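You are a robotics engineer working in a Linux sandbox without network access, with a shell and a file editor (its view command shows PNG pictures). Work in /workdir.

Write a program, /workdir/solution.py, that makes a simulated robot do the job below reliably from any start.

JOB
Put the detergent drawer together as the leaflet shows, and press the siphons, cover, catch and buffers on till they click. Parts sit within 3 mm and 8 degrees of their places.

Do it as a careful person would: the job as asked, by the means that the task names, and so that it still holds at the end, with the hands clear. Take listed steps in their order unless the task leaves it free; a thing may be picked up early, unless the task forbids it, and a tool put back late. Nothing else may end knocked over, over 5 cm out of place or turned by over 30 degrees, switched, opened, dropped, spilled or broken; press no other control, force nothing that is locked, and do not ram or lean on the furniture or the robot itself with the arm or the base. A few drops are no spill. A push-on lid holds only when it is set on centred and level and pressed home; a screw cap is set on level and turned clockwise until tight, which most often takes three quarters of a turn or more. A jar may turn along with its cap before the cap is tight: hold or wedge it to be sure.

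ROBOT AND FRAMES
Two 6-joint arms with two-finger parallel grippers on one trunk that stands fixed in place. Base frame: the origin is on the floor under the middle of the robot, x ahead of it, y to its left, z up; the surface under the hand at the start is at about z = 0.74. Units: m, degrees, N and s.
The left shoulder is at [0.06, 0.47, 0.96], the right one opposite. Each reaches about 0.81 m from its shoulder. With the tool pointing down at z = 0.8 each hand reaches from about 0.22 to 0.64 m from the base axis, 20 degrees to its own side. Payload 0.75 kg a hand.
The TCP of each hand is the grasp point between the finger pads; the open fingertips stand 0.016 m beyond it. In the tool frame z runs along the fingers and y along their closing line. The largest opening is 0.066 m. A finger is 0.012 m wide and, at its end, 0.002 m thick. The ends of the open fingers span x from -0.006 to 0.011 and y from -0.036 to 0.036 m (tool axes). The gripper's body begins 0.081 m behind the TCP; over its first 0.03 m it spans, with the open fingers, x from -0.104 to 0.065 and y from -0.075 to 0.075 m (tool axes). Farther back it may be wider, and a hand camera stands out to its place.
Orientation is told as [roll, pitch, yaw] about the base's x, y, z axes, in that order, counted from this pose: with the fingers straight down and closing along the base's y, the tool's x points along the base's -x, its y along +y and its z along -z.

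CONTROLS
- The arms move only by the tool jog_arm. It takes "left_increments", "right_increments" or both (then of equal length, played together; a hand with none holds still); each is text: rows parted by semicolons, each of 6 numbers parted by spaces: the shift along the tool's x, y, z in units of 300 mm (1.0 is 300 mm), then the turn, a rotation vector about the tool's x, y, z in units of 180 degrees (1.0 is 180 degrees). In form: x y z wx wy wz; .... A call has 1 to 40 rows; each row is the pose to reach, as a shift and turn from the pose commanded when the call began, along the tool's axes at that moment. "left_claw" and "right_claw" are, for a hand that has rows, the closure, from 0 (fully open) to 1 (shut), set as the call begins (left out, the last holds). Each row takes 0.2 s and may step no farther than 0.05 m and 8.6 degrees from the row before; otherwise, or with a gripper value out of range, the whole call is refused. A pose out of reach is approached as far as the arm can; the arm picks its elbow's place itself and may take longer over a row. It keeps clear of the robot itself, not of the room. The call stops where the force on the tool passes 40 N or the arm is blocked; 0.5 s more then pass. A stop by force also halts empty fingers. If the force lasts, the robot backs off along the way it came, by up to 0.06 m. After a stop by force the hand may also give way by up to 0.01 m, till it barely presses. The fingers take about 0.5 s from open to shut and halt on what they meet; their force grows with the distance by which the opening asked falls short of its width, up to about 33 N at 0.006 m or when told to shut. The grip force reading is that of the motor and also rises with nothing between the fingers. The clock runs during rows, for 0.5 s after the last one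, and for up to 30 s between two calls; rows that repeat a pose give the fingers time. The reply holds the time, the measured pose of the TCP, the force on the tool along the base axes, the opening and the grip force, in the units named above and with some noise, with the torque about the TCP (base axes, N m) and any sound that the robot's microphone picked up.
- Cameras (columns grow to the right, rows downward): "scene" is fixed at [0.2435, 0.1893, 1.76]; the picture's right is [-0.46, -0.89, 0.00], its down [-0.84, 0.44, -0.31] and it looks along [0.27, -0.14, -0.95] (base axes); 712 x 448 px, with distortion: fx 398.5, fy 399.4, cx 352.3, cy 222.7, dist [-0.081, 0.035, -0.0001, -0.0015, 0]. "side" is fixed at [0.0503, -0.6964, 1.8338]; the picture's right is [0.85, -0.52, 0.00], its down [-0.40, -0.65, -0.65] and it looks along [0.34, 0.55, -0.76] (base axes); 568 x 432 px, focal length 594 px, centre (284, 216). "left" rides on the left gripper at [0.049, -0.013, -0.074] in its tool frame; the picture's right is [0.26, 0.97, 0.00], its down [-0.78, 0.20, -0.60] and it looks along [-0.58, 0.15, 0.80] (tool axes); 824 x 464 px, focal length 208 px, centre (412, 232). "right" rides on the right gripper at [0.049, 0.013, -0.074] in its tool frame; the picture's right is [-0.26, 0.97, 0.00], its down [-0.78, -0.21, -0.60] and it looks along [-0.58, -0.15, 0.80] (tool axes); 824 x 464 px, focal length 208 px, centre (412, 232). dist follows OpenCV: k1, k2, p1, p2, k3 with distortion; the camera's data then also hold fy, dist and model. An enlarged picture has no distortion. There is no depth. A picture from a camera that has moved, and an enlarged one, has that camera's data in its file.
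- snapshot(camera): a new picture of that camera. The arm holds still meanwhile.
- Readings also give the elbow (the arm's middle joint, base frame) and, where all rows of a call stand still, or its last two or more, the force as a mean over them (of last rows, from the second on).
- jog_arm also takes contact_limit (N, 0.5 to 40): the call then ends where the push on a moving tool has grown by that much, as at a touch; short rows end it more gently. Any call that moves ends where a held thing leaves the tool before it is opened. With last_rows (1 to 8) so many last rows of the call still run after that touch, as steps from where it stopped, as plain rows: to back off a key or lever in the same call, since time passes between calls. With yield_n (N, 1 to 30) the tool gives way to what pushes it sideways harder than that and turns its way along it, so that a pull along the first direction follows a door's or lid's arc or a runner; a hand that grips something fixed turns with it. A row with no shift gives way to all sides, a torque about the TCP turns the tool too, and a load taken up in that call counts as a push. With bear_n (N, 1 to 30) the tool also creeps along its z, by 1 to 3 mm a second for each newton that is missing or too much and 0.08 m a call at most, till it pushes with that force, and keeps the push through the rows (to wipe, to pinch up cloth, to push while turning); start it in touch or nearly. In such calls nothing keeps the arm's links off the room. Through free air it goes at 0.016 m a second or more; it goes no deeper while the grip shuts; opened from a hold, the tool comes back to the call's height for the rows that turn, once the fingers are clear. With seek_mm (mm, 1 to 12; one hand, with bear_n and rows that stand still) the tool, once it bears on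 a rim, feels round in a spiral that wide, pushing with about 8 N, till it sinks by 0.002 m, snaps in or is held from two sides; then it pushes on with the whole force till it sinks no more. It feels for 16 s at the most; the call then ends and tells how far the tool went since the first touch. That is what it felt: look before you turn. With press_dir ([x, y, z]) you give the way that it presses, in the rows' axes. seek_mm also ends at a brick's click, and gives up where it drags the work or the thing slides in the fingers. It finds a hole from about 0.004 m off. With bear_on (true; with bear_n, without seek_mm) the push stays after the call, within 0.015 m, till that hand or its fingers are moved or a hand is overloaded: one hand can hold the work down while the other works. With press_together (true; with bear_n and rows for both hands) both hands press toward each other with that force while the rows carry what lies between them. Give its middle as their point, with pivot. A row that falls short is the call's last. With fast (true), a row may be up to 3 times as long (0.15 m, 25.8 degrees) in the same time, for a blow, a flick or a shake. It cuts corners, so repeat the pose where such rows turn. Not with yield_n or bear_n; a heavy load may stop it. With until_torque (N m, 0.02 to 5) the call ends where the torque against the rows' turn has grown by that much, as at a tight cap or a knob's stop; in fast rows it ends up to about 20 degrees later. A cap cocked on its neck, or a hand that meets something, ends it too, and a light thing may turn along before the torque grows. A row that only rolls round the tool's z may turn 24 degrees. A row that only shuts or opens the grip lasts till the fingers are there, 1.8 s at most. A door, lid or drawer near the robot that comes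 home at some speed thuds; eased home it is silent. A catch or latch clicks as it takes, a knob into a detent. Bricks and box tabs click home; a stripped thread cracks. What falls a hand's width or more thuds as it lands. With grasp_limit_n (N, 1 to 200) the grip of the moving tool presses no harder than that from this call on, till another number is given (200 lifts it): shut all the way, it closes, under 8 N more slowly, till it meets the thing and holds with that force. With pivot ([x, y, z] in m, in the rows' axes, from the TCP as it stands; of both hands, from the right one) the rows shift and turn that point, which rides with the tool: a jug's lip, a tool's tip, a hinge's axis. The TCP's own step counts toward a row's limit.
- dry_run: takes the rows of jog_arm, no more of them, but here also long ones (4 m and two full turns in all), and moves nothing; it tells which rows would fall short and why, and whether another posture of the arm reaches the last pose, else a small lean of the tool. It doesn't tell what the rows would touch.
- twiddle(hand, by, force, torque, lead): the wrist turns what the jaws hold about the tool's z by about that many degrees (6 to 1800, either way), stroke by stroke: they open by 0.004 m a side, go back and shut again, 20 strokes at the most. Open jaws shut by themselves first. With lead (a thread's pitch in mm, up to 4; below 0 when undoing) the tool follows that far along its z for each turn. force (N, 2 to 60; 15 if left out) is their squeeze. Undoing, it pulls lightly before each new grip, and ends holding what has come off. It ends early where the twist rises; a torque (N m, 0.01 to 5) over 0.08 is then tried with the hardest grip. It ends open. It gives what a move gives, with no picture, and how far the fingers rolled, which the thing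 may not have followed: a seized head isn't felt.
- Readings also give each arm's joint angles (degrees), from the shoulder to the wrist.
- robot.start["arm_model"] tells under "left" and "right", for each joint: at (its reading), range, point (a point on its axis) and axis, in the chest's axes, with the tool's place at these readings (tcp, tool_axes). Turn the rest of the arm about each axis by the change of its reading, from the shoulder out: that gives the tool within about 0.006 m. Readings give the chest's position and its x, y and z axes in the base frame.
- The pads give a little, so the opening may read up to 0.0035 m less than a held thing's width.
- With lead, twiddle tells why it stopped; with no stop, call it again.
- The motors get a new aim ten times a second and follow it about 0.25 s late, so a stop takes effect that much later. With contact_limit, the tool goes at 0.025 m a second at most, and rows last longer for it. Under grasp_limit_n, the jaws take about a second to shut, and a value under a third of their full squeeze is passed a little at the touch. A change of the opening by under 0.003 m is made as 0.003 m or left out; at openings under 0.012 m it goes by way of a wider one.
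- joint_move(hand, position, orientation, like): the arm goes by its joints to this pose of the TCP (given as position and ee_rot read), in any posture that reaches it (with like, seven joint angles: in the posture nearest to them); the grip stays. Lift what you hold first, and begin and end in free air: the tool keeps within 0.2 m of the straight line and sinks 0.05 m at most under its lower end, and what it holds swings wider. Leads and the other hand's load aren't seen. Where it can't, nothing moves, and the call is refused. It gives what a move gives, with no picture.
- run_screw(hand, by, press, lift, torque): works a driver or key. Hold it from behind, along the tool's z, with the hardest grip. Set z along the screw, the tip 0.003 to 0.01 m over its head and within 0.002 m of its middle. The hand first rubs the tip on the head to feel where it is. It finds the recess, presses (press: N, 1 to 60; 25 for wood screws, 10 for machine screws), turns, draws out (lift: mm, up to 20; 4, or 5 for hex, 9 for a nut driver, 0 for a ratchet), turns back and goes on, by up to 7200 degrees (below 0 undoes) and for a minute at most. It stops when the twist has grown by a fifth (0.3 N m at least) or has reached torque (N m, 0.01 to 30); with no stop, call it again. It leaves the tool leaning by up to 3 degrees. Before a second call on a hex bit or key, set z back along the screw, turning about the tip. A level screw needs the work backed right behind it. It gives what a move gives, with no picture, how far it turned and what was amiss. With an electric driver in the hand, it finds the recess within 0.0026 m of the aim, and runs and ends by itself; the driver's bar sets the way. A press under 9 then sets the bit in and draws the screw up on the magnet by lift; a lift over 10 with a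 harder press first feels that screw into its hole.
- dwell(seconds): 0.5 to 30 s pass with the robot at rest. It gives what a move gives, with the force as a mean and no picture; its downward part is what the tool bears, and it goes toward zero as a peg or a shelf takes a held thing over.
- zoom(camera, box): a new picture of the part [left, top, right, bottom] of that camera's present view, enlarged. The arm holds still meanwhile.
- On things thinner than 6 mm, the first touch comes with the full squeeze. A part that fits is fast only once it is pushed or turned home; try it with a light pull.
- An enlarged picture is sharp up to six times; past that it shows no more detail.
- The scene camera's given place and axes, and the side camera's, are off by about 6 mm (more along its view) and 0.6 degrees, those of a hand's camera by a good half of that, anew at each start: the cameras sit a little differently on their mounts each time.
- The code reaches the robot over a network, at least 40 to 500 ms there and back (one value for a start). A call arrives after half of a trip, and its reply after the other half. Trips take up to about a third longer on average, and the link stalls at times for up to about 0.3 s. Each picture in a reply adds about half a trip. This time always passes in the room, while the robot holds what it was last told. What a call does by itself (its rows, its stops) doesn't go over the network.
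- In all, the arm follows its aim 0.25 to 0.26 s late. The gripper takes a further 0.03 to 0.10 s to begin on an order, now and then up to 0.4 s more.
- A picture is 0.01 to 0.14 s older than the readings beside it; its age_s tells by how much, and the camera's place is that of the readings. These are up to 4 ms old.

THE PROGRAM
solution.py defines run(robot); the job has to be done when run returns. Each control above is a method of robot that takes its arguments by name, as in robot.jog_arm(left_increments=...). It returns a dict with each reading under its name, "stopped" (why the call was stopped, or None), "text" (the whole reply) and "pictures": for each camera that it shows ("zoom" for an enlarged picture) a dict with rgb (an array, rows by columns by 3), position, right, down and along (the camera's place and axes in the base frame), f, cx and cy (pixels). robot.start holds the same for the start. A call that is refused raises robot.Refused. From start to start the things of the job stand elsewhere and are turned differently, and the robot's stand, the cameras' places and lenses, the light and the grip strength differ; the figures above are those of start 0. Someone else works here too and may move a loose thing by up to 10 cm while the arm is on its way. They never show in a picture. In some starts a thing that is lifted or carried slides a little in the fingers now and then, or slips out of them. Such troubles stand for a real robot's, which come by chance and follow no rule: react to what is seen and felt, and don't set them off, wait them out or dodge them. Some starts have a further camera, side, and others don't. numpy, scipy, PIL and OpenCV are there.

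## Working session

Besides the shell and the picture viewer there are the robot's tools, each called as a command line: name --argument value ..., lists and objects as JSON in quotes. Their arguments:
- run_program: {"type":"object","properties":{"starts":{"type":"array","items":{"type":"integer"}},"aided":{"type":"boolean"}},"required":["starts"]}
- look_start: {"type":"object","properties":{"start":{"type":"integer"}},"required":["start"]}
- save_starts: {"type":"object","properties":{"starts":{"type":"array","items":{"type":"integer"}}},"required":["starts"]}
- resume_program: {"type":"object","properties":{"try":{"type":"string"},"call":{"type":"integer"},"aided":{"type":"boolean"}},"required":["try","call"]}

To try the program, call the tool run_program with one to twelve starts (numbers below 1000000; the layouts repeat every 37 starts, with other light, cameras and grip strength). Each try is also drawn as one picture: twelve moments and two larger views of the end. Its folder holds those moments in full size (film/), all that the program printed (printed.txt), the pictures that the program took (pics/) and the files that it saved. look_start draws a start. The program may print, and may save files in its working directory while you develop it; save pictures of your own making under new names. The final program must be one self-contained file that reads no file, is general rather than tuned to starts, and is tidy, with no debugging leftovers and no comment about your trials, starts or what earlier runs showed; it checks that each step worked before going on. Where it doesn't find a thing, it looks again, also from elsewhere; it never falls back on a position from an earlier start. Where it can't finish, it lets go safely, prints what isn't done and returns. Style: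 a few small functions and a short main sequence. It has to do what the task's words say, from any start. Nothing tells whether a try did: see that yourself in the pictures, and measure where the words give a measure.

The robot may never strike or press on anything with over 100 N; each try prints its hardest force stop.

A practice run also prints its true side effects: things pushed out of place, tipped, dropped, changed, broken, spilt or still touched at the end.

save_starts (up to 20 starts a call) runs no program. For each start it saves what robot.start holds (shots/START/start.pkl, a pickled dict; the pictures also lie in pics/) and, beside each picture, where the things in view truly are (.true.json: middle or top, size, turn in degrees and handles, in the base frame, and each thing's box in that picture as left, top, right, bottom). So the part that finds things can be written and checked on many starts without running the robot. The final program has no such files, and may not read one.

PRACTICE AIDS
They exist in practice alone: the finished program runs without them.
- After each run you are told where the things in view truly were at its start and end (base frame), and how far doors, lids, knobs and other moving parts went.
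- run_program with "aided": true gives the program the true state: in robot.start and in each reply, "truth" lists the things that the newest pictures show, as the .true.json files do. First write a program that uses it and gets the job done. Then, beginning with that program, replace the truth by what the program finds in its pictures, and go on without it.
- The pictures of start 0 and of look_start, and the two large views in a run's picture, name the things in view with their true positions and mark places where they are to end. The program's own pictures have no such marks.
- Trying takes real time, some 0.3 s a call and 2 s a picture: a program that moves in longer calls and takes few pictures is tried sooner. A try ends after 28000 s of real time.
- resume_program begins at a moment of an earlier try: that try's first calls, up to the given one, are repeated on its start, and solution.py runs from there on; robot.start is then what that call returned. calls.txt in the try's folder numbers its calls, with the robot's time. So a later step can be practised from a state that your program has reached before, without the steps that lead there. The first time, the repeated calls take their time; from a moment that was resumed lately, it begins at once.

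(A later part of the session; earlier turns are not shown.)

```bash
cd /workdir && ls -la . src dev runs && cat src/00_head.py src/10_shapes.py
```

```text
.:
total 48
drwxr-xr-x  9 agent agent 4096 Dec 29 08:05 .
drwxr-xr-x 22 root  root  4096 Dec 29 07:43 ..
drwxr-xr-x  2 agent agent 4096 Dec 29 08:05 dev
drwxr-xr-x  2 agent agent 4096 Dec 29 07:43 pics
drwxr-xr-x 13 agent agent 4096 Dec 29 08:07 runs
drwxr-xr-x 25 agent agent 4096 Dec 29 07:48 shots
-rw-r--r--  1 agent agent 4541 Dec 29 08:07 solution.py
drwxr-xr-x  2 agent agent 4096 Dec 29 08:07 src
drwxr-xr-x  3 agent agent 4096 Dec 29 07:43 start0
drwxr-xr-x  2 agent agent 4096 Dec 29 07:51 v

dev:
total 36
drwxr-xr-x 2 agent agent 4096 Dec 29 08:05 .
drwxr-xr-x 9 agent agent 4096 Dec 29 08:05 ..
-rw-r--r-- 1 agent agent 1749 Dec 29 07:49 base0.py
-rw-r--r-- 1 agent agent 2012 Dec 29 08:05 dims0.py
-rw-r--r-- 1 agent agent 1381 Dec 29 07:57 kin0.py
-rw-r--r-- 1 agent agent  609 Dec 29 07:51 mont.py
-rw-r--r-- 1 agent agent  509 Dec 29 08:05 t1.py
-rw-r--r-- 1 agent agent  412 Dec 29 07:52 tri.py
-rw-r--r-- 1 agent agent  861 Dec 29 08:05 vt.py

runs:
total 52
drwxr-xr-x 13 agent agent 4096 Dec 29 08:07 .
drwxr-xr-x  9 agent agent 4096 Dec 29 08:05 ..
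drwxr-xr-x  4 agent agent 4096 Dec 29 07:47 002_start0
drwxr-xr-x  4 agent agent 4096 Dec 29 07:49 004_start5
drwxr-xr-x  4 agent agent 4096 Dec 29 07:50 005_start14
drwxr-xr-x  4 agent agent 4096 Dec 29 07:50 005_start5
drwxr-xr-x  4 agent agent 4096 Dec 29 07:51 006_start1
drwxr-xr-x  4 agent agent 4096 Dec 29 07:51 006_start14
drwxr-xr-x  4 agent agent 4096 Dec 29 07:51 006_start5
drwxr-xr-x  4 agent agent 4096 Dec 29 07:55 007_start0
drwxr-xr-x  4 agent agent 4096 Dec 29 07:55 007_start1
drwxr-xr-x  4 agent agent 4096 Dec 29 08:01 008_start1
drwxr-xr-x  4 agent agent 4096 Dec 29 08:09 009_start1

src:
total 28
drwxr-xr-x 2 agent agent  4096 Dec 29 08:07 .
drwxr-xr-x 9 agent agent  4096 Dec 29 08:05 ..
-rw-r--r-- 1 agent agent  1660 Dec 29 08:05 00_head.py
-rw-r--r-- 1 agent agent  2928 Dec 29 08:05 10_shapes.py
-rw-r--r-- 1 agent agent 10113 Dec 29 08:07 20_vision.py
"""Assemble the detergent drawer with two arms.

Known shapes are fitted to the edges in the pictures. The scene camera finds the parts; the hand
cameras calibrate the arms on the drawer, and measure each part in the fingers and over its seat.
Lengths are metres unless a name or a comment says mm; poses are 4 x 4 matrices.
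"""
import itertools

import cv2
import numpy as np
from scipy.ndimage import gaussian_filter1d, maximum_filter1d
from scipy.spatial import ConvexHull
from scipy.spatial.transform import Rotation

MM = 0.001
DEG = np.pi / 180
X, Y, Z = np.eye(3)


class Trouble(Exception):
    """A step that did not work."""


# ---------------------------------------------------------------- poses

def rot(vector):
    return Rotation.from_rotvec(vector).as_matrix()


def rotvec(matrix):
    return Rotation.from_matrix(matrix).as_rotvec()


def pose(position=(0, 0, 0), rotation=np.eye(3)):
    T = np.eye(4)
    T[:3, :3], T[:3, 3] = rotation, position
    return T


def inv(T):
    return pose(-T[:3, :3].T @ T[:3, 3], T[:3, :3].T)


def apply(T, points):
    return np.asarray(points) @ T[:3, :3].T + T[:3, 3]


def unit(v):
    return v / np.maximum(np.linalg.norm(v, axis=-1, keepdims=True), 1e-12)


def nudged(T, step):
    """T shifted by step[:3] and turned about its own origin by step[3:], in the outer axes."""
    return pose(T[:3, 3] + step[:3], rot(step[3:]) @ T[:3, :3])


def shifted(T, shift):
    return pose(T[:3, 3] + shift, T[:3, :3])


def gap(A, B):
    """The step that nudges B onto A."""
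    return np.r_[A[:3, 3] - B[:3, 3], rotvec(A[:3, :3] @ B[:3, :3].T)]


def yaw_of(T):
    return np.arctan2(T[1, 0], T[0, 0])


# ---------------------------------------------------------------- shapes

class Solid:
    """A convex solid, from its corner points in mm."""

    def __init__(self, corners, colour, sharp=True):
        self.corners = np.asarray(corners, float) * MM
        self.colour, self.sharp = np.array(colour, float), sharp
        hull = ConvexHull(self.corners)
        self.planes = hull.equations[np.unique(hull.equations.round(6), axis=0, return_index=True)[1]]
        face, corner = np.nonzero(hull.neighbors > np.arange(len(hull.neighbors))[:, None])
        sides = np.stack([hull.equations[face, :3], hull.equations[hull.neighbors[face, corner], :3]], 1)
        ends = np.stack([hull.simplices[face, (corner + 1) % 3], hull.simplices[face, (corner + 2) % 3]], 1)
        bent = (sides[:, 0] * sides[:, 1]).sum(1) < 1 - 1e-6
        self.ends, self.sides = ends[bent], sides[bent]
        self.centre = (self.corners.min(0) + self.corners.max(0)) / 2
        self.radius = np.linalg.norm(self.corners - self.centre, axis=1).max()

    def outline(self, eye):
        """Corner numbers of the silhouette edges and the sharp edges seen from the eye."""
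        facing = np.einsum('nk,nsk->ns', eye - self.corners[self.ends[:, 0]], self.sides) > 0
        crease = self.sharp & ((self.sides[:, 0] * self.sides[:, 1]).sum(1) < 0.6)
        return self.ends[(facing[:, 0] != facing[:, 1]) | (facing.all(1) & crease)]

    def hit(self, eye, rays):
        """Numbers of the rays that meet the solid, how far along, and the normals there."""
        to_centre = self.centre - eye
        near = np.nonzero(to_centre @ to_centre - (rays @ to_centre) ** 2 < self.radius ** 2)[0]
        slope = rays[near] @ self.planes[:, :3].T + 1e-12
        reach = -(self.planes[:, :3] @ eye + self.planes[:, 3]) / slope
        enter = np.where(slope < 0, reach, -np.inf)
        first = enter.max(1)
        met = (first > 0) & (first < np.where(slope > 0, reach, np.inf).min(1))
        return near[met], first[met], self.planes[enter[met].argmax(1), :3]

    def distance(self, points):
        """A lower bound of the points' distances from the solid; negative inside it."""
        return (points @ self.planes[:, :3].T + self.planes[:, 3]).max(1)


def box(xs, ys, zs, colour, fillet=0):
    corners = np.array(list(itertools.product(xs, ys, zs)), float)
    if not fillet:
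        return Solid(corners, colour)
    outward = np.sign(corners - corners.mean(0))
    octant = unit(np.array([v for v in itertools.product(range(4), repeat=3) if sum(v) == 3], float))
    return Solid((corners[:, None] + fillet * outward[:, None] * (octant - 1)).reshape(-1, 3), colour, False)


def lathe(x, y, profile, colour, sharp=True):
    """An upright round solid, from (radius, height) pairs."""
    turns = np.arange(32) * np.pi / 16
    return Solid([(x + r * np.cos(a), y + r * np.sin(a), z) for r, z in profile for a in turns], colour, sharp)
```

```bash
cd /workdir && cat src/20_vision.py dev/dims0.py dev/vt.py dev/t1.py
```

```text
# ---------------------------------------------------------------- fitting shapes to pictures

class View:
    """A picture without distortion, and the pose of its camera (x right, y down, z along)."""

    def __init__(self, picture):
        self.f, self.centre = picture['f'], np.array([picture['cx'], picture['cy']]) - 0.5
        left, _, right = np.linalg.svd(np.c_[picture['right'], picture['down'], picture['along']])
        self.pose = pose(picture['position'], left @ right)
        self.rgb = np.ascontiguousarray(picture['rgb'], np.float32)
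        self.size = np.array(self.rgb.shape[1::-1])
        self.smooth = cv2.GaussianBlur(self.rgb, (0, 0), 0.7)

    def project(self, points):
        local = apply(inv(self.pose), points)
        return self.centre + self.f * local[..., :2] / np.maximum(local[..., 2:], 1e-3)

    def rays(self, pixels):
        flat = (np.asarray(pixels, float) - self.centre) / self.f
        return unit(flat @ self.pose[:3, :2].T + self.pose[:3, 2])

    def on_level(self, pixels, height):
        rays = self.rays(pixels)
        return self.pose[:3, 3] + rays * (height - self.pose[2, 3]) / rays[..., 2:]

    def inside(self, pixels, border=0):
        return ((pixels >= border) & (pixels <= self.size - 1 - border)).all(-1)

    def colours(self, pixels):
        grid = pixels.astype(np.float32)
        return cv2.remap(self.smooth, grid[..., 0], grid[..., 1], cv2.INTER_CUBIC, borderMode=cv2.BORDER_REPLICATE)


def cast(things, eye, rays):
    """Depth, plain colour and normal of what the rays meet first among the (solids, pose) pairs."""
    depth = np.full(len(rays), 9.0)
    colour, normal = np.tile(np.array(GREY, float), (len(rays), 1)), np.tile(Z, (len(rays), 1))
    for solids, T in things:
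        local_eye, local_rays = apply(inv(T), eye), rays @ T[:3, :3]
        for solid in solids:
            which, reach, normals = solid.hit(local_eye, local_rays)
            nearer = reach < depth[which]
            which = which[nearer]
            depth[which], colour[which], normal[which] = reach[nearer], solid.colour, normals[nearer] @ T[:3, :3].T
    return depth, colour, normal


def edge_points(view, solids, T, spacing):
    """Points along the edges that face the camera, their directions, and each one's share of a pixel spacing."""
    eye = apply(inv(T), view.pose[:3, 3])
    ends = np.concatenate([solid.corners[solid.outline(eye)] for solid in solids])
    lengths = np.linalg.norm(ends[:, 1] - ends[:, 0], axis=1)
    counts = np.ceil(lengths / (0.25 * MM)).astype(int)
    edge = np.repeat(np.arange(len(ends)), counts)
    along = (np.arange(len(edge)) - np.repeat(np.cumsum(counts) - counts, counts) + 0.5) / counts[edge]
    steps = ((ends[:, 1] - ends[:, 0]) / counts[:, None])[edge]
    points = ends[edge, 0] + steps * (along * counts[edge])[:, None]
    pixels = view.project(apply(T, points))
    runs = view.project(apply(T, points + steps)) - pixels
    seen = view.inside(pixels, 3) & (apply(inv(view.pose) @ T, points)[:, 2] > 0.01)
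    walked = np.cumsum(np.linalg.norm(runs, axis=1) * seen) // spacing
    pick = np.nonzero(np.diff(walked, prepend=0))[0]
    return points[pick], pixels[pick], unit(runs[pick])


class Edges:
    """The visible edges of a shape in a view, with how well the picture matches across each of them."""

    def __init__(self, view, solids, T, others, veil, reach, spacing):
        self.view, self.reach = view, reach
        local, pixels, runs = edge_points(view, solids, T, spacing)
        across = runs[:, ::-1] * [1, -1]
        eye = view.pose[:3, 3]
        rays = view.rays(np.concatenate([pixels + 0.8 * across, pixels - 0.8 * across]))
        depth, colour, normal = (np.stack(np.split(a, 2)) for a in cast([(solids, T)] + others, eye, rays))
        distance = np.linalg.norm(apply(T, local) - eye, axis=1)
        shade = colour * (0.8 + 0.2 * normal[..., 2:])
        contrast = shade[0] - shade[1]
        step = np.abs(depth[0] - depth[1]) > 0.002 + 12 * distance / view.f
        differ = step | (np.abs(colour[0] - colour[1]).sum(1) > 0) | ((normal[0] * normal[1]).sum(1) < 0.8)
        keep = differ & (depth.max(0) > distance - 0.0005 - 2 * distance / view.f)
        keep &= cast(veil, eye, view.rays(pixels))[0] > distance
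        self.local, self.pixels, self.across, self.runs = local[keep], pixels[keep], across[keep], runs[keep]
        self.contrast = contrast[keep]
        self.count = keep.sum()
        if self.count:
            self.measure()

    def measure(self):
        offsets = np.arange(-2 * self.reach - 1, 2 * self.reach + 2) / 2
        line = self.pixels[:, None] + offsets[:, None] * self.across[:, None]
        profile = sum(self.view.colours(line + k * self.runs[:, None]) for k in (-1.5, 0, 1.5)) / 3
        slope = profile[:, 2:] - profile[:, :-2]
        slope /= np.sqrt(profile[:, 1:-1].mean(2, keepdims=True) / 128 + 0.1)
        size = np.linalg.norm(self.contrast, axis=1)
        signed = np.maximum(np.einsum('nsk,nk->ns', slope, unit(self.contrast)), 0)
        unsigned = np.abs(slope.sum(2)) / 3 ** 0.5
        self.plain = size > 120
        self.strength = np.where((size > 40)[:, None], np.maximum(signed, 0.25 * unsigned * ~self.plain[:, None]),
                                 0.6 * unsigned)
        peak = (self.strength >= maximum_filter1d(self.strength, 5, axis=1)) & self.view.inside(line[:, 1:-1], 1)
        peak[:, [0, -1]] = False
        half = np.clip(0.12 * size, 7, 20)[:, None]
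        self.merit = peak * self.strength ** 2 / (self.strength ** 2 + half ** 2)
        before, after = np.roll(self.strength, 1, 1), np.roll(self.strength, -1, 1)
        self.places = offsets[1:-1] + 0.25 * (before - after) / np.minimum(before - 2 * self.strength + after, -1e-6)

    def moves(self, T):
        """How far each edge point moves across its edge, in pixels, per nudge of the shape."""
        arms = self.local @ T[:3, :3].T
        local = apply(inv(self.view.pose), arms + T[:3, 3])
        lean = -(self.across * local[:, :2]).sum(1) / local[:, 2]
        pull = self.view.f / local[:, 2:] * np.c_[self.across, lean] @ self.view.pose[:3, :3].T
        return np.c_[pull, np.cross(arms, pull)]

    def offsets(self, T):
        return ((self.view.project(apply(T, self.local)) - self.pixels) * self.across).sum(1)

    def matches(self, T, width):
        """For each edge point, the way to its likeliest edge in the picture and the trust in that edge."""
        ways = self.places - self.offsets(T)[:, None]
        trust = self.merit * np.exp(-0.5 * np.minimum((ways / width) ** 2, 50))
        best = np.arange(self.count), trust.argmax(1)
        return ways[best], trust[best]


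def search(edges, T, spread, rng):
    """The best nudge within the spread (6 x n), by sampling ever more narrowly."""
    moves = np.concatenate([e.moves(T) for e in edges]) @ spread
    merit = np.concatenate([e.merit for e in edges])
    rows = np.arange(len(merit))
    middle = merit.shape[1] // 2
    draws = rng.normal(size=(1500, spread.shape[1]))
    draws[0] = 0
    blur = np.median(np.linalg.norm(moves, axis=1)) / 2.5
    metric = moves.T @ moves / len(moves)
    while True:
        blur = max(blur, 0.8)
        table = np.minimum(gaussian_filter1d(merit, 2 * blur, axis=1, mode='constant') * 5 * blur, 1)
        table[:, [0, -1]] = table.mean()
        slots = np.clip(np.rint(2 * draws @ moves.T).astype(int) + middle, 0, 2 * middle)
        score = table[rows, slots].mean(1) - 0.004 * (draws ** 2).sum(1)
        best = draws[np.argsort(-score)[:30]]
        if blur == 0.8:
            return spread @ best[0]
        jitter = np.linalg.cholesky(np.linalg.inv(metric * len(metric) / blur ** 2 + 6 * np.eye(len(metric))))
        draws = np.r_[best, np.repeat(best, 20, 0) + rng.normal(size=(600, len(metric))) @ jitter.T]
        blur *= 0.75


class Fit:
    """The pose at which a shape matches the views, starting from a guess with a spread (6 x n).

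    others are (solids, pose) pairs that hide the shape or lie behind it; veil are those that only hide it.
    score is the share of the clear edges that were found; information is that of the pictures alone.
    """

    def __init__(self, views, solids, guess, spread, others=(), veil=(), spacing=5, wide=True):
        self.pose, self.score, self.count, self.information = guess, 0, 0, np.zeros((6, 6))
        self.views, self.solids, self.others, self.veil = views, solids, list(others), list(veil)
        rng = np.random.default_rng(0)
        for narrowing in (1, 0.35)[:2 * wide]:
            edges = self.edges(2 * spacing, 4)
            if edges:
                sizes = np.concatenate([np.linalg.norm(e.moves(self.pose) @ spread, axis=1) for e in edges])
                edges = self.edges(2 * spacing, int(np.clip(3 * narrowing * np.quantile(sizes, 0.8), 5, 70)))
                self.pose = nudged(self.pose, search(edges, self.pose, spread * narrowing, rng))
        for widths in ((2.5, 2, 1.5, 1.5), (1.5, 1, 1, 1)):
            self.last = self.edges(spacing, 6)
            for width in widths if self.last else ():
                self.refine(guess, spread, width)

    def edges(self, spacing, reach):
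        found = [Edges(v, self.solids, self.pose, self.others, self.veil, reach, spacing) for v in self.views]
        return [e for e in found if e.count > 3]

    def refine(self, guess, spread, width):
        moves = np.concatenate([e.moves(self.pose) for e in self.last])
        ways, trust = map(np.concatenate, zip(*[e.matches(self.pose, width) for e in self.last]))
        weight = np.where(np.concatenate([e.plain for e in self.last]), 1, 0.4)
        self.score, self.count = trust @ weight / weight.sum(), trust @ weight
        weight = weight * trust / (1 + self.count / 40) / 0.5 ** 2
        self.information = moves.T @ (moves * weight[:, None])
        pull = moves.T @ (weight * ways) + self.information @ gap(self.pose, guess)
        amounts = np.linalg.solve(spread.T @ self.information @ spread + np.eye(spread.shape[1]), spread.T @ pull)
        self.pose = nudged(guess, spread @ amounts)

GREY, WHITE, DARK, BLACK = (140, 143, 146), (228, 228, 224), (48, 50, 53), (28, 28, 28)
PINK, BLUE, GREEN, YELLOW, ORANGE = (225, 100, 155), (65, 145, 220), (80, 185, 105), (220, 190, 50), (245, 140, 50)
STEEL, TEAL, WOOD = (105, 110, 116), (25, 70, 72), (150, 112, 72)
DD=dict(L=115,W=70,H=50,t=3,fl=3,ffx=137,ffw=60,fft=3,shx=142,shw=64,shz=34,sht=4,matx0=165,matx1=165,matw=95,
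  dy=23,gap=5.2,rt=3,rd=5,rh=47,rc=3,gx=15,sx0=50,sx1=109,srh=47,srd=5,pinkx=-60,bluex=86,pr=4.5,ph=33,pc=2,pcr=3,wx=50,wr=3.5,wh=58,
  pegx=130,pegy=48,pegr=3.5,pegh=45,pinx=127,piny=47,pinr=4,pinh=36,m1x=-65,m2x=-53,m3x=-46,my0=35,my1=53,mw=2)
def drawer(d):
    class o: pass
    o.__dict__
    for k,v in d.items(): setattr(o,k,v)
    L,W,H,t=o.L,o.W,o.H,o.t
    S=[box((-o.matx0,o.matx1),(-o.matw,o.matw),(-3,0),DARK),box((-L,L),(-W,W),(0,o.fl),WHITE),box((-o.ffx,-L+1),(-o.ffw,o.ffw),(0,o.fft),WHITE),
       box((L-1,o.shx),(-o.shw,o.shw),(o.shz-o.sht,o.shz),WHITE)]
    for s in (-1,1):
        S+=[box((-L,L),(s*W,s*(W-t)),(0,H),WHITE),box((s*L,s*(L-t)),(-W,W),(0,H),WHITE)]
        for a in (-1,1):
            for b in (-1,1):
                S.append(box((s*(L-t),s*(L-t-o.rd)),(a*o.dy+b*o.gap/2,a*o.dy+b*(o.gap/2+o.rt)),(o.fl,o.rh),WHITE))
            S.append(box((-s*o.gx+a*o.gap/2,-s*o.gx+a*(o.gap/2+o.rt)),(s*(W-t),s*(W-t-o.rd)),(o.fl,o.rh),WHITE))
        S.append(lathe(-o.pinx,s*o.piny,[(o.pinr,o.fft),(o.pinr,o.pinh-o.pc),(o.pinr-1.5,o.pinh)],WHITE))
    for x in (o.sx0,o.sx1): S.append(box((x-o.rt/2,x+o.rt/2),(W-t,W-t-o.srd),(o.fl,o.srh),WHITE))
    for x,c in ((o.pinkx,PINK),(o.bluex,BLUE)): S.append(lathe(x,0,[(o.pr,o.fl),(o.pr,o.ph-o.pc),(o.pcr,o.ph)],c))
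    S.append(lathe(o.wx,0,[(o.wr,o.fl),(o.wr,o.wh-o.pc),(o.wr-1.5,o.wh)],WHITE))
    for y in (-o.pegy,0,o.pegy): S.append(lathe(o.pegx,y,[(o.pegr,o.shz),(o.pegr,o.pegh-o.pc),(o.pegr-1.5,o.pegh)],WHITE))
    for x,s in ((o.m1x,1),(o.m2x,-1),(o.m3x,-1)): S.append(box((x-o.mw,x+o.mw),(s*o.my0,s*o.my1),(o.fl,o.fl+0.1),(100,105,112)))
    return S
import glob,pickle,sys,time
for f in ['src/00_head.py','src/10_shapes.py','src/20_vision.py','dev/dims0.py']: exec(open('/workdir/'+f).read())
sys.path.insert(0,'/workdir/dev')
from mont import mont
np.set_printoptions(precision=2,suppress=True,linewidth=200)
def overlay(view,solids,T,others=(),veil=(),k=1,spacing=3,crop=None,dots=True):
    im=cv2.resize(view.rgb.astype(np.uint8)[:,:,::-1],None,fx=k,fy=k,interpolation=cv2.INTER_CUBIC)
    e=Edges(view,solids,T,list(others),list(veil),4,spacing)
    if e.count:
        w,t=e.matches(T,1.0)
        for p,tt in zip(e.pixels,t):
            q=(p+0.5)*k-0.5
            cv2.circle(im,(int(q[0]*16),int(q[1]*16)),10,(0,200,0) if tt>0.3 else (0,0,255),-1,cv2.LINE_AA,4)
    if crop is not None: im=im[crop[1]*k:crop[3]*k,crop[0]*k:crop[2]*k]
    return im
def DP(y): return pose([0.55,y,0.743],rot(-90*DEG*Z))
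exec(open('dev/vt.py').read())
ims=[]
S=drawer(DD)
for run,y in (('006_start5',0.02),('006_start14',-0.08)):
    o=pickle.load(open(f'runs/{run}/out.pkl','rb'))
    for cam in ('scene','side'):
        V=[View(o[f'{cam}_detergent_drawer_{j}']) for j in (0,1)]
        t=time.time()
        f=Fit(V,S,DP(y),np.diag([.01,.01,.008,.01,.01,.01]))
        print(run,cam,gap(f.pose,DP(y))*1000,f.score,f.count,time.time()-t)
        if run=='006_start5': ims+=[overlay(v,S,f.pose) for v in V]
mont(ims,'v/a.png',2)
```

```bash
cd /workdir && cat dev/base0.py dev/kin0.py dev/mont.py; cat solution.py | tail -60
```

```text
import numpy as np, pickle, time
from PIL import Image
from scipy.spatial.transform import Rotation as Rot
R0=np.diag([-1.,1.,-1.])
def rpy(r,p,y): return Rot.from_euler('xyz',[r,p,y],degrees=True).as_matrix()@R0
def torpy(R): return Rot.from_matrix(R@R0).as_euler('xyz',degrees=True)
class Arm:
    def __init__(s,robot,side):
        s.robot=robot; s.side=side; s.last=robot.start
        s.p=np.array(robot.start[side+'_position']); s.R=rpy(*robot.start[side+'_ee_rot'])
    def meas(s): return np.array(s.last[s.side+'_position']), rpy(*s.last[s.side+'_ee_rot'])
    def rows(s,p,R,step=0.04,ang=7,hold=0):
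        d=s.R.T@(p-s.p); w=Rot.from_matrix(s.R.T@R).as_rotvec(degrees=True)
        n=max(1,int(np.ceil(max(np.linalg.norm(d)/step,np.linalg.norm(w)/ang))))
        rows=[np.r_[d/0.3,w/180]*k/n for k in range(1,n+1)]
        rows+= [rows[-1]]*hold
        return ';'.join(' '.join('%.6f'%x for x in r) for r in rows)
    def go(s,p,R=None,claw=None,step=0.04,hold=0,**kw):
        p=np.array(p,float); R=s.R if R is None else R
        a={s.side+'_increments':s.rows(p,R,step,hold=hold)}
        if claw is not None: a[s.side+'_claw']=claw
        s.last=s.robot.jog_arm(**a,**kw)
        s.p,s.R=p,R
        return s.last
def zoom(robot,cam,box,name=None):
    p=robot.zoom(camera=cam,box=[int(round(b)) for b in box])['pictures']['zoom']
    if name: Image.fromarray(p['rgb']).save(name+'.png')
    return p
def proj(c,P):
    d=np.atleast_2d(P)-c['position']; z=d@c['along']; x=d@c['right']/z; y=d@c['down']/z
    if 'dist' in c:
        k1,k2,p1,p2,k3=c['dist']; r2=x*x+y*y; k=1+k1*r2+k2*r2*r2+k3*r2**3
        x,y=x*k+2*p1*x*y+p2*(r2+2*x*x), y*k+p1*(r2+2*y*y)+2*p2*x*y
    return np.c_[c['cx']+c['f']*x,c['cy']+c.get('fy',c['f'])*y]
import numpy as np
from scipy.spatial.transform import Rotation as Rot
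def Ry(a): c,s=np.cos(a),np.sin(a); return np.array([[c,0,s],[0,1,0],[-s,0,c]])
def Rz(a): c,s=np.cos(a),np.sin(a); return np.array([[c,-s,0],[s,c,0],[0,0,1]])
SH={'left':np.array([0.06,0.47,0.96]),'right':np.array([0.06,-0.47,0.96])}
UP=np.array([0.06,0,0.3]); FORE=0.3; HAND=0.1997
def qread(side,a):
    q=np.radians(np.array(a)[[0,1,3,4,5,6]])
    return q*([-1,1,1,-1,1,-1] if side=='left' else 1)
def chain(side,q):
    S=SH[side]; R1=Rz(q[0]); R2=R1@Ry(q[1]); E=S+R2@UP; R3=R2@Ry(q[2]); W=E+FORE*R3[:,2]
    R4=R3@Rz(q[3]); R5=R4@Ry(q[4]); R6=R5@Rz(q[5]); P=W+HAND*R6[:,2]
    ax=np.array([[0,0,1],R1[:,1],R1[:,1],R3[:,2],R4[:,1],R5[:,2]]); pt=np.array([S,S,E,W,W,W])
    return P,R6,ax,pt
def fk(side,q): return chain(side,q)[:2]
def jac(side,q):
    P,R,ax,pt=chain(side,q); return np.vstack([np.cross(ax,P-pt).T,ax.T])
def ik(side,P,R):
    d=P-HAND*R[:,2]-SH[side]; q1=np.arctan2(d[1],d[0]); r=np.hypot(d[0],d[1]); D=np.linalg.norm(d); L=np.linalg.norm(UP); off=np.arctan2(UP[0],UP[2])
    c=(D*D-L*L-FORE**2)/(2*L*FORE)
    if c>1: return None
    b=np.arccos(c); a=np.arctan2(r,d[2])-np.arctan2(FORE*np.sin(b),L+FORE*np.cos(b))
    q2=a-off; q3=b+off
    M=(Rz(q1)@Ry(q2+q3)).T@R
    return np.array([q1,q2,q3,np.arctan2(M[1,2],M[0,2]),np.arccos(np.clip(M[2,2],-1,1)),np.arctan2(M[2,1],-M[2,0])])
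import cv2,numpy as np,sys
def mont(files,out,cols=2,size=None):
    ims=[cv2.imread(f) if isinstance(f,str) else f for f in files]
    if size: ims=[cv2.resize(i,(size,int(i.shape[0]*size/i.shape[1])),interpolation=cv2.INTER_AREA) for i in ims]
    H=max(i.shape[0] for i in ims); W=max(i.shape[1] for i in ims)
    rows=(len(ims)+cols-1)//cols
    M=np.zeros((rows*H,cols*W,3),np.uint8)
    for k,i in enumerate(ims):
        M[k//cols*H:k//cols*H+i.shape[0],k%cols*W:k%cols*W+i.shape[1]]=i
    cv2.imwrite(out,M)
if __name__=='__main__':
    a=sys.argv[1:]
    mont(a[3:],a[0],int(a[1]),int(a[2]) or None)
    if name: Image.fromarray(p['rgb']).save(name+'.png')
    return p
def proj(c,P):
    d=np.atleast_2d(P)-c['position']; z=d@c['along']; x=d@c['right']/z; y=d@c['down']/z
    if 'dist' in c:
        k1,k2,p1,p2,k3=c['dist']; r2=x*x+y*y; k=1+k1*r2+k2*r2*r2+k3*r2**3
        x,y=x*k+2*p1*x*y+p2*(r2+2*x*x), y*k+p1*(r2+2*y*y)+2*p2*x*y
    return np.c_[c['cx']+c['f']*x,c['cy']+c.get('fy',c['f'])*y]
import numpy as np
from scipy.spatial.transform import Rotation as Rot
def Ry(a): c,s=np.cos(a),np.sin(a); return np.array([[c,0,s],[0,1,0],[-s,0,c]])
def Rz(a): c,s=np.cos(a),np.sin(a); return np.array([[c,-s,0],[s,c,0],[0,0,1]])
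SH={'left':np.array([0.06,0.47,0.96]),'right':np.array([0.06,-0.47,0.96])}
UP=np.array([0.06,0,0.3]); FORE=0.3; HAND=0.1997
def qread(side,a):
    q=np.radians(np.array(a)[[0,1,3,4,5,6]])
    return q*([-1,1,1,-1,1,-1] if side=='left' else 1)
def chain(side,q):
    S=SH[side]; R1=Rz(q[0]); R2=R1@Ry(q[1]); E=S+R2@UP; R3=R2@Ry(q[2]); W=E+FORE*R3[:,2]
    R4=R3@Rz(q[3]); R5=R4@Ry(q[4]); R6=R5@Rz(q[5]); P=W+HAND*R6[:,2]
    ax=np.array([[0,0,1],R1[:,1],R1[:,1],R3[:,2],R4[:,1],R5[:,2]]); pt=np.array([S,S,E,W,W,W])
    return P,R6,ax,pt
def fk(side,q): return chain(side,q)[:2]
def jac(side,q):
    P,R,ax,pt=chain(side,q); return np.vstack([np.cross(ax,P-pt).T,ax.T])
def ik(side,P,R):
    d=P-HAND*R[:,2]-SH[side]; q1=np.arctan2(d[1],d[0]); r=np.hypot(d[0],d[1]); D=np.linalg.norm(d); L=np.linalg.norm(UP); off=np.arctan2(UP[0],UP[2])
    c=(D*D-L*L-FORE**2)/(2*L*FORE)
    if c>1: return None
    b=np.arccos(c); a=np.arctan2(r,d[2])-np.arctan2(FORE*np.sin(b),L+FORE*np.cos(b))
    q2=a-off; q3=b+off
    M=(Rz(q1)@Ry(q2+q3)).T@R
    return np.array([q1,q2,q3,np.arctan2(M[1,2],M[0,2]),np.arccos(np.clip(M[2,2],-1,1)),np.arctan2(M[2,1],-M[2,0])])
def tilt(az,t,yaw):
    a=np.radians(az); return Rot.from_rotvec(np.radians(t)*np.array([np.sin(a),-np.cos(a),0])).as_matrix()@rpy(0,0,yaw)
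def run(robot):
    R=Arm(robot,'right'); log=[]; s='right'
    def rec(tag):
        r=R.last; log.append(dict(tag=tag,cmd=(R.p.copy(),R.R.copy()),r={k:v for k,v in r.items() if k not in('pictures','truth')}))
        if r['stopped']: print(tag,r['stopped'])
    P0=np.array([0.55,-0.12,0.87]); Q=tilt(35,30,35)
    R.go(P0,Q,claw=1); q0=ik(s,P0,Q)
    for j,f in ((0,0.3),(1,1.1),(2,0.7),(4,0.3)):
        R.go(*fk(s,q0-np.radians(np.eye(6)[j]*2)))
        for k in range(16):
            R.go(*fk(s,q0+np.radians(np.eye(6)[j]*0.025*k))); rec('j%d'%j)
    # press on the table
    for P0,Q in ((np.array([0.62,-0.52,0.80]),tilt(0,30,0)),(np.array([0.35,-0.52,0.80]),tilt(0,0,0))):
        R.go(P0+[0,0,0.1],Q); R.go(P0,Q)
        for z in (0.77,0.76,0.75,0.745,0.74,0.73,0.72,0.71,0.70,0.69,0.70,0.72,0.74,0.76,0.8):
            R.go([P0[0],P0[1],z],Q,hold=2); rec('press')
            if R.last['stopped']: break
        R.go(P0+[0,0,0.1],Q)
    # push the drawer's near wall
    Q=tilt(35,20,0); R.go([0.45,-0.15,0.9],Q); R.go([0.45,-0.15,0.785],Q,hold=2)
    for x in (0.47,0.48,0.49,0.495,0.5,0.505,0.47):
        R.go([x,-0.15,0.785],Q,hold=2); rec('push')
        if R.last['stopped']: break
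    R.go([0.45,-0.15,0.9],Q)
    pickle.dump(log,open('out.pkl','wb'))
```

View /workdir/start0/pics/000_scene.png

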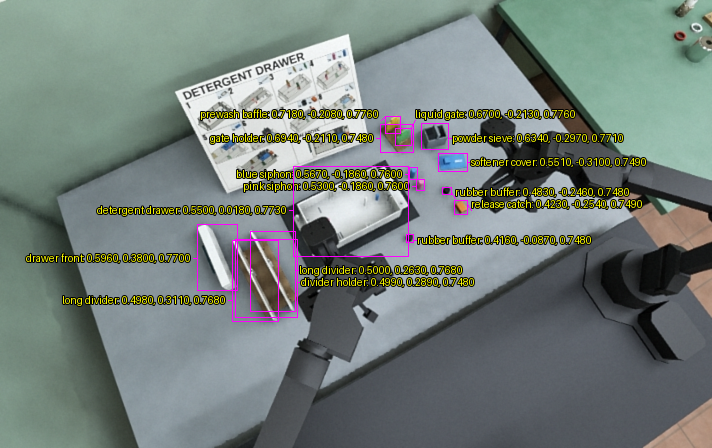

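```bash
cd /workdir && ls v runs/005_start5 runs/006_start5 runs/007_start0 runs/004_start5 | head -120; python3 -c "
import json
d=json.load(open('shots/0/pics/000_scene.true.json')) if __import__('os').path.exists('shots/0/pics/000_scene.true.json') else None
print(json.dumps(d)[:3000])"; ls shots/0/pics
```

```text
runs/004_start5:
calls.txt
film
film.png
leaf0.png
leaf1.png
leaf2.png
leaf3.png
leaf4.png
leaf5.png
pics
printed.txt
solution.py

runs/005_start5:
calls.txt
film
film.png
out.pkl
pics
printed.txt
scene_blue_siphon_6_0.png
scene_drawer_front_5_0.png
scene_liquid_gate_2_0.png
scene_pink_siphon_7_0.png
scene_powder_sieve_4_0.png
scene_release_catch_11_0.png
scene_rubber_buffer_10_0.png
scene_rubber_buffer_9_0.png
scene_softener_cover_8_0.png
side_blue_siphon_6_0.png
side_drawer_front_5_0.png
side_liquid_gate_2_0.png
side_pink_siphon_7_0.png
side_powder_sieve_4_0.png
side_release_catch_11_0.png
side_rubber_buffer_10_0.png
side_rubber_buffer_9_0.png
side_softener_cover_8_0.png
solution.py

runs/006_start5:
calls.txt
film
film.png
out.pkl
pics
printed.txt
scene_detergent_drawer_0.png
scene_detergent_drawer_1.png
scene_divider_holder_0.png
scene_divider_holder_1.png
side_detergent_drawer_0.png
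side_detergent_drawer_1.png
side_divider_holder_0.png
side_divider_holder_1.png
solution.py

runs/007_start0:
calls.txt
film
film.png
out.pkl
pics
printed.txt
solution.py

v:
a.png
b.png
leaf.png
m0.png
m1.png
{"time_s": 0.0, "things": [{"name": "long divider", "centre": [0.498, 0.311, 0.768], "size": [0.223, 0.009, 0.046], "yaw": 2.0, "tilt": 0, "foot_top_z": [0.745, 0.791], "box": [232, 240, 278, 321]}, {"name": "long divider", "centre": [0.5, 0.263, 0.768], "size": [0.223, 0.009, 0.046], "yaw": 2.0, "tilt": 0, "foot_top_z": [0.745, 0.791], "box": [250, 231, 295, 311]}, {"name": "liquid gate", "centre": [0.67, -0.213, 0.776], "size": [0.044, 0.004, 0.062], "yaw": -85.0, "tilt": 0, "foot_top_z": [0.745, 0.807], "box": [395, 128, 411, 145]}, {"name": "prewash baffle", "centre": [0.718, -0.208, 0.776], "size": [0.044, 0.004, 0.062], "yaw": -85.0, "tilt": 0, "foot_top_z": [0.745, 0.807], "box": [385, 116, 400, 133]}, {"name": "powder sieve", "centre": [0.634, -0.297, 0.771], "size": [0.058, 0.043, 0.062], "yaw": -103.0, "tilt": 0, "foot_top_z": [0.74, 0.802], "box": [421, 123, 448, 149]}, {"name": "drawer front", "centre": [0.596, 0.38, 0.77], "size": [0.032, 0.168, 0.06], "yaw": -91.0, "tilt": 0, "foot_top_z": [0.74, 0.8], "box": [197, 224, 237, 290]}, {"name": "blue siphon", "centre": [0.567, -0.186, 0.76], "size": [0.016, 0.016, 0.04], "yaw": -105.0, "tilt": 0, "foot_top_z": [0.74, 0.78], "box": [409, 167, 417, 179]}, {"name": "pink siphon", "centre": [0.53, -0.186, 0.76], "size": [0.016, 0.016, 0.04], "yaw": -81.0, "tilt": 0, "foot_top_z": [0.74, 0.78], "box": [416, 179, 424, 190]}, {"name": "softener cover", "centre": [0.551, -0.31, 0.749], "size": [0.076, 0.044, 0.018], "yaw": -112.0, "tilt": 0, "foot_top_z": [0.74, 0.758], "box": [438, 153, 467, 171]}, {"name": "rubber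 buffer", "centre": [0.416, -0.087, 0.748], "size": [0.018, 0.018, 0.016], "yaw": -101.0, "tilt": 0, "foot_top_z": [0.74, 0.756], "box": [406, 234, 413, 242]}, {"name": "rubber buffer", "centre": [0.483, -0.246, 0.748], "size": [0.018, 0.018, 0.016], "yaw": -79.0, "tilt": 0, "foot_top_z": [0.74, 0.756], "box": [442, 187, 451, 194]}, {"name": "release catch", "centre": [0.423, -0.254, 0.749], "size": [0.02, 0.028, 0.017], "yaw": -89.0, "tilt": 0, "foot_top_z": [0.74, 0.757], "box": [454, 200, 467, 214]}, {"name": "divider holder", "centre": [0.499, 0.289, 0.748], "size": [0.09, 0.18, 0.017], "yaw": -88.0, "tilt": 0, "foot_top_z": [0.74, 0.757], "box": [235, 239, 297, 317]}, {"name": "detergent drawer", "centre": [0.55, 0.018, 0.773], "size": [0.279, 0.14, 0.06], "yaw": -90.0, "tilt": 0, "foot_top_z": [0.743, 0.803], "box": [293, 166, 408, 256]}, {"name": "gate holder", "centre": [0.694, -0.211, 0.748], "size": [0.056, 0.09, 0.017], "yaw": -85.0, "tilt": 0, "foot_top_z": [0.74, 0.757], "box": [380, 124, 413, 152]}]}
000_left.json
000_left.png
000_left.true.json
000_right.json
000_right.png
000_right.true.json
000_scene.json
000_scene.png
000_scene.true.json
000_side.json
000_side.png
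000_side.true.json
```

View /workdir/v/leaf.png

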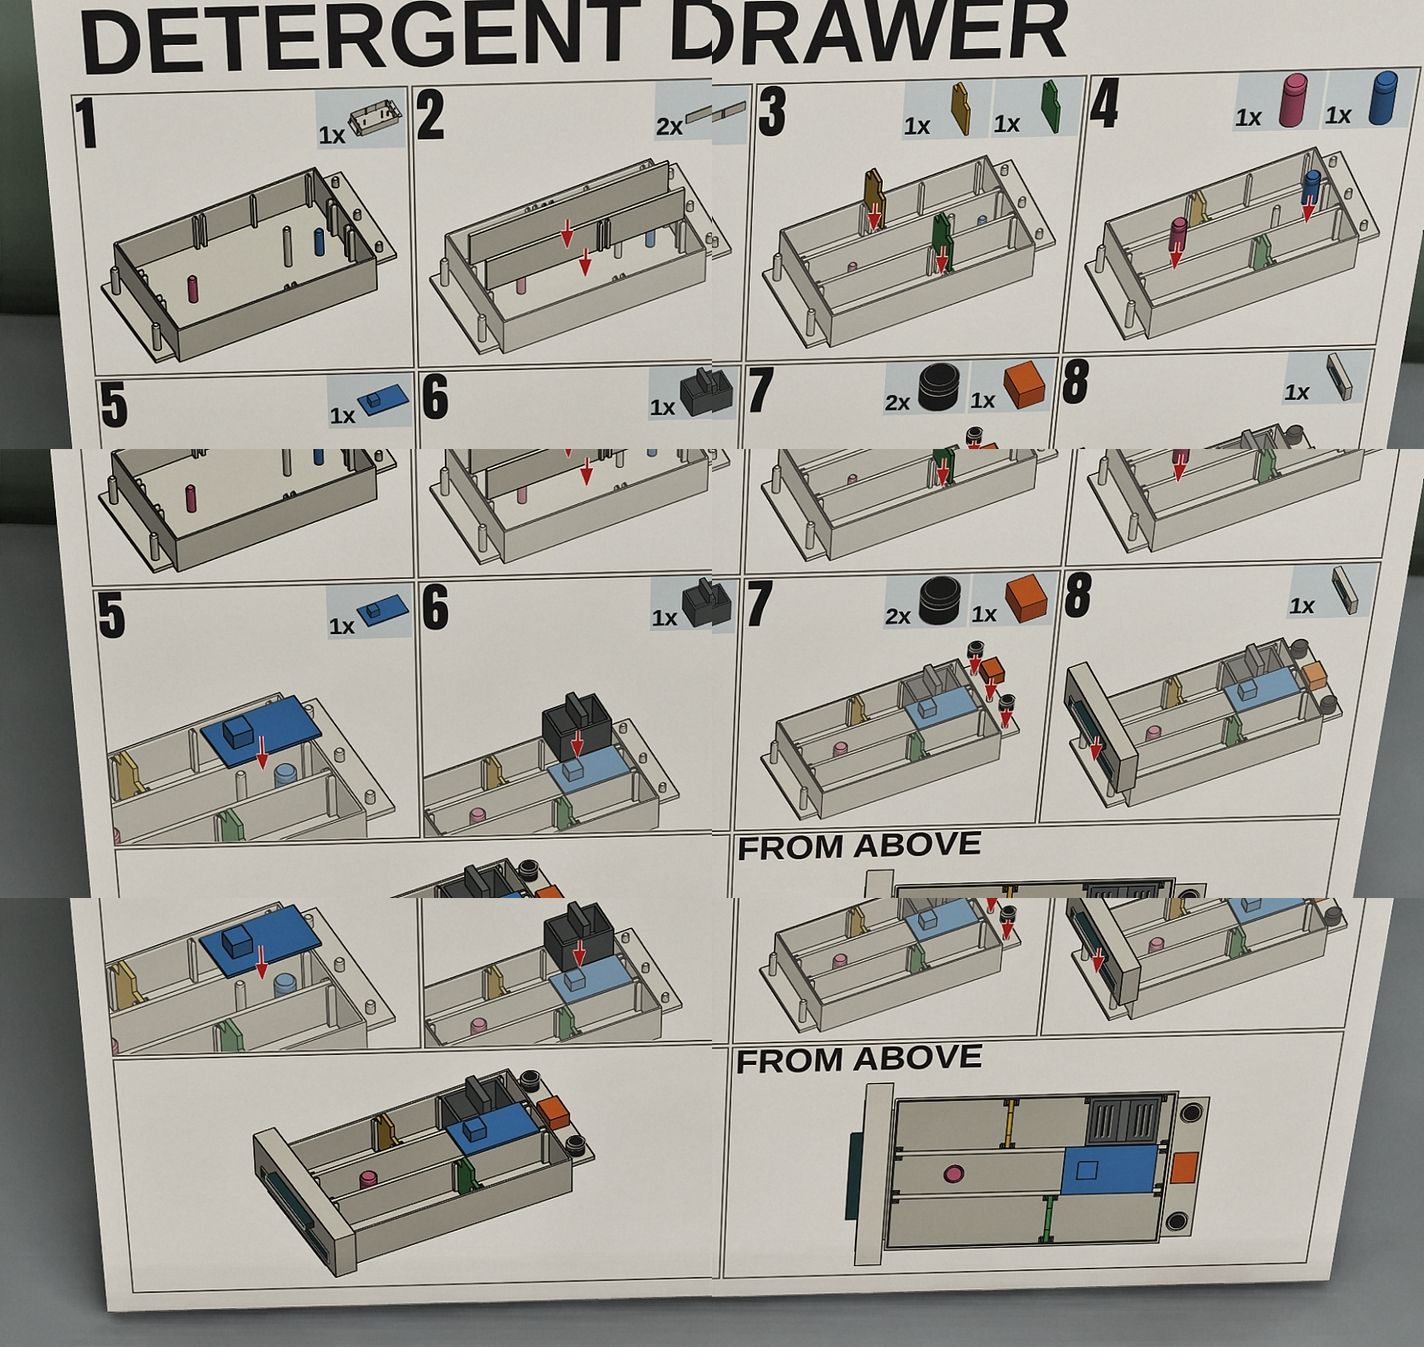

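```bash
cd /workdir && python3 dev/mont.py v/a.png 2 0 runs/006_start5/scene_detergent_drawer_0.png runs/006_start5/scene_detergent_drawer_1.png runs/006_start5/side_detergent_drawer_0.png runs/006_start5/side_detergent_drawer_1.png && python3 dev/mont.py v/b.png 4 400 runs/005_start5/s*_0.png && python3 -c "
import cv2
print(cv2.imread('v/a.png').shape,cv2.imread('v/b.png').shape)"
```

```text
(898, 1424, 3) (1520, 1600, 3)
```

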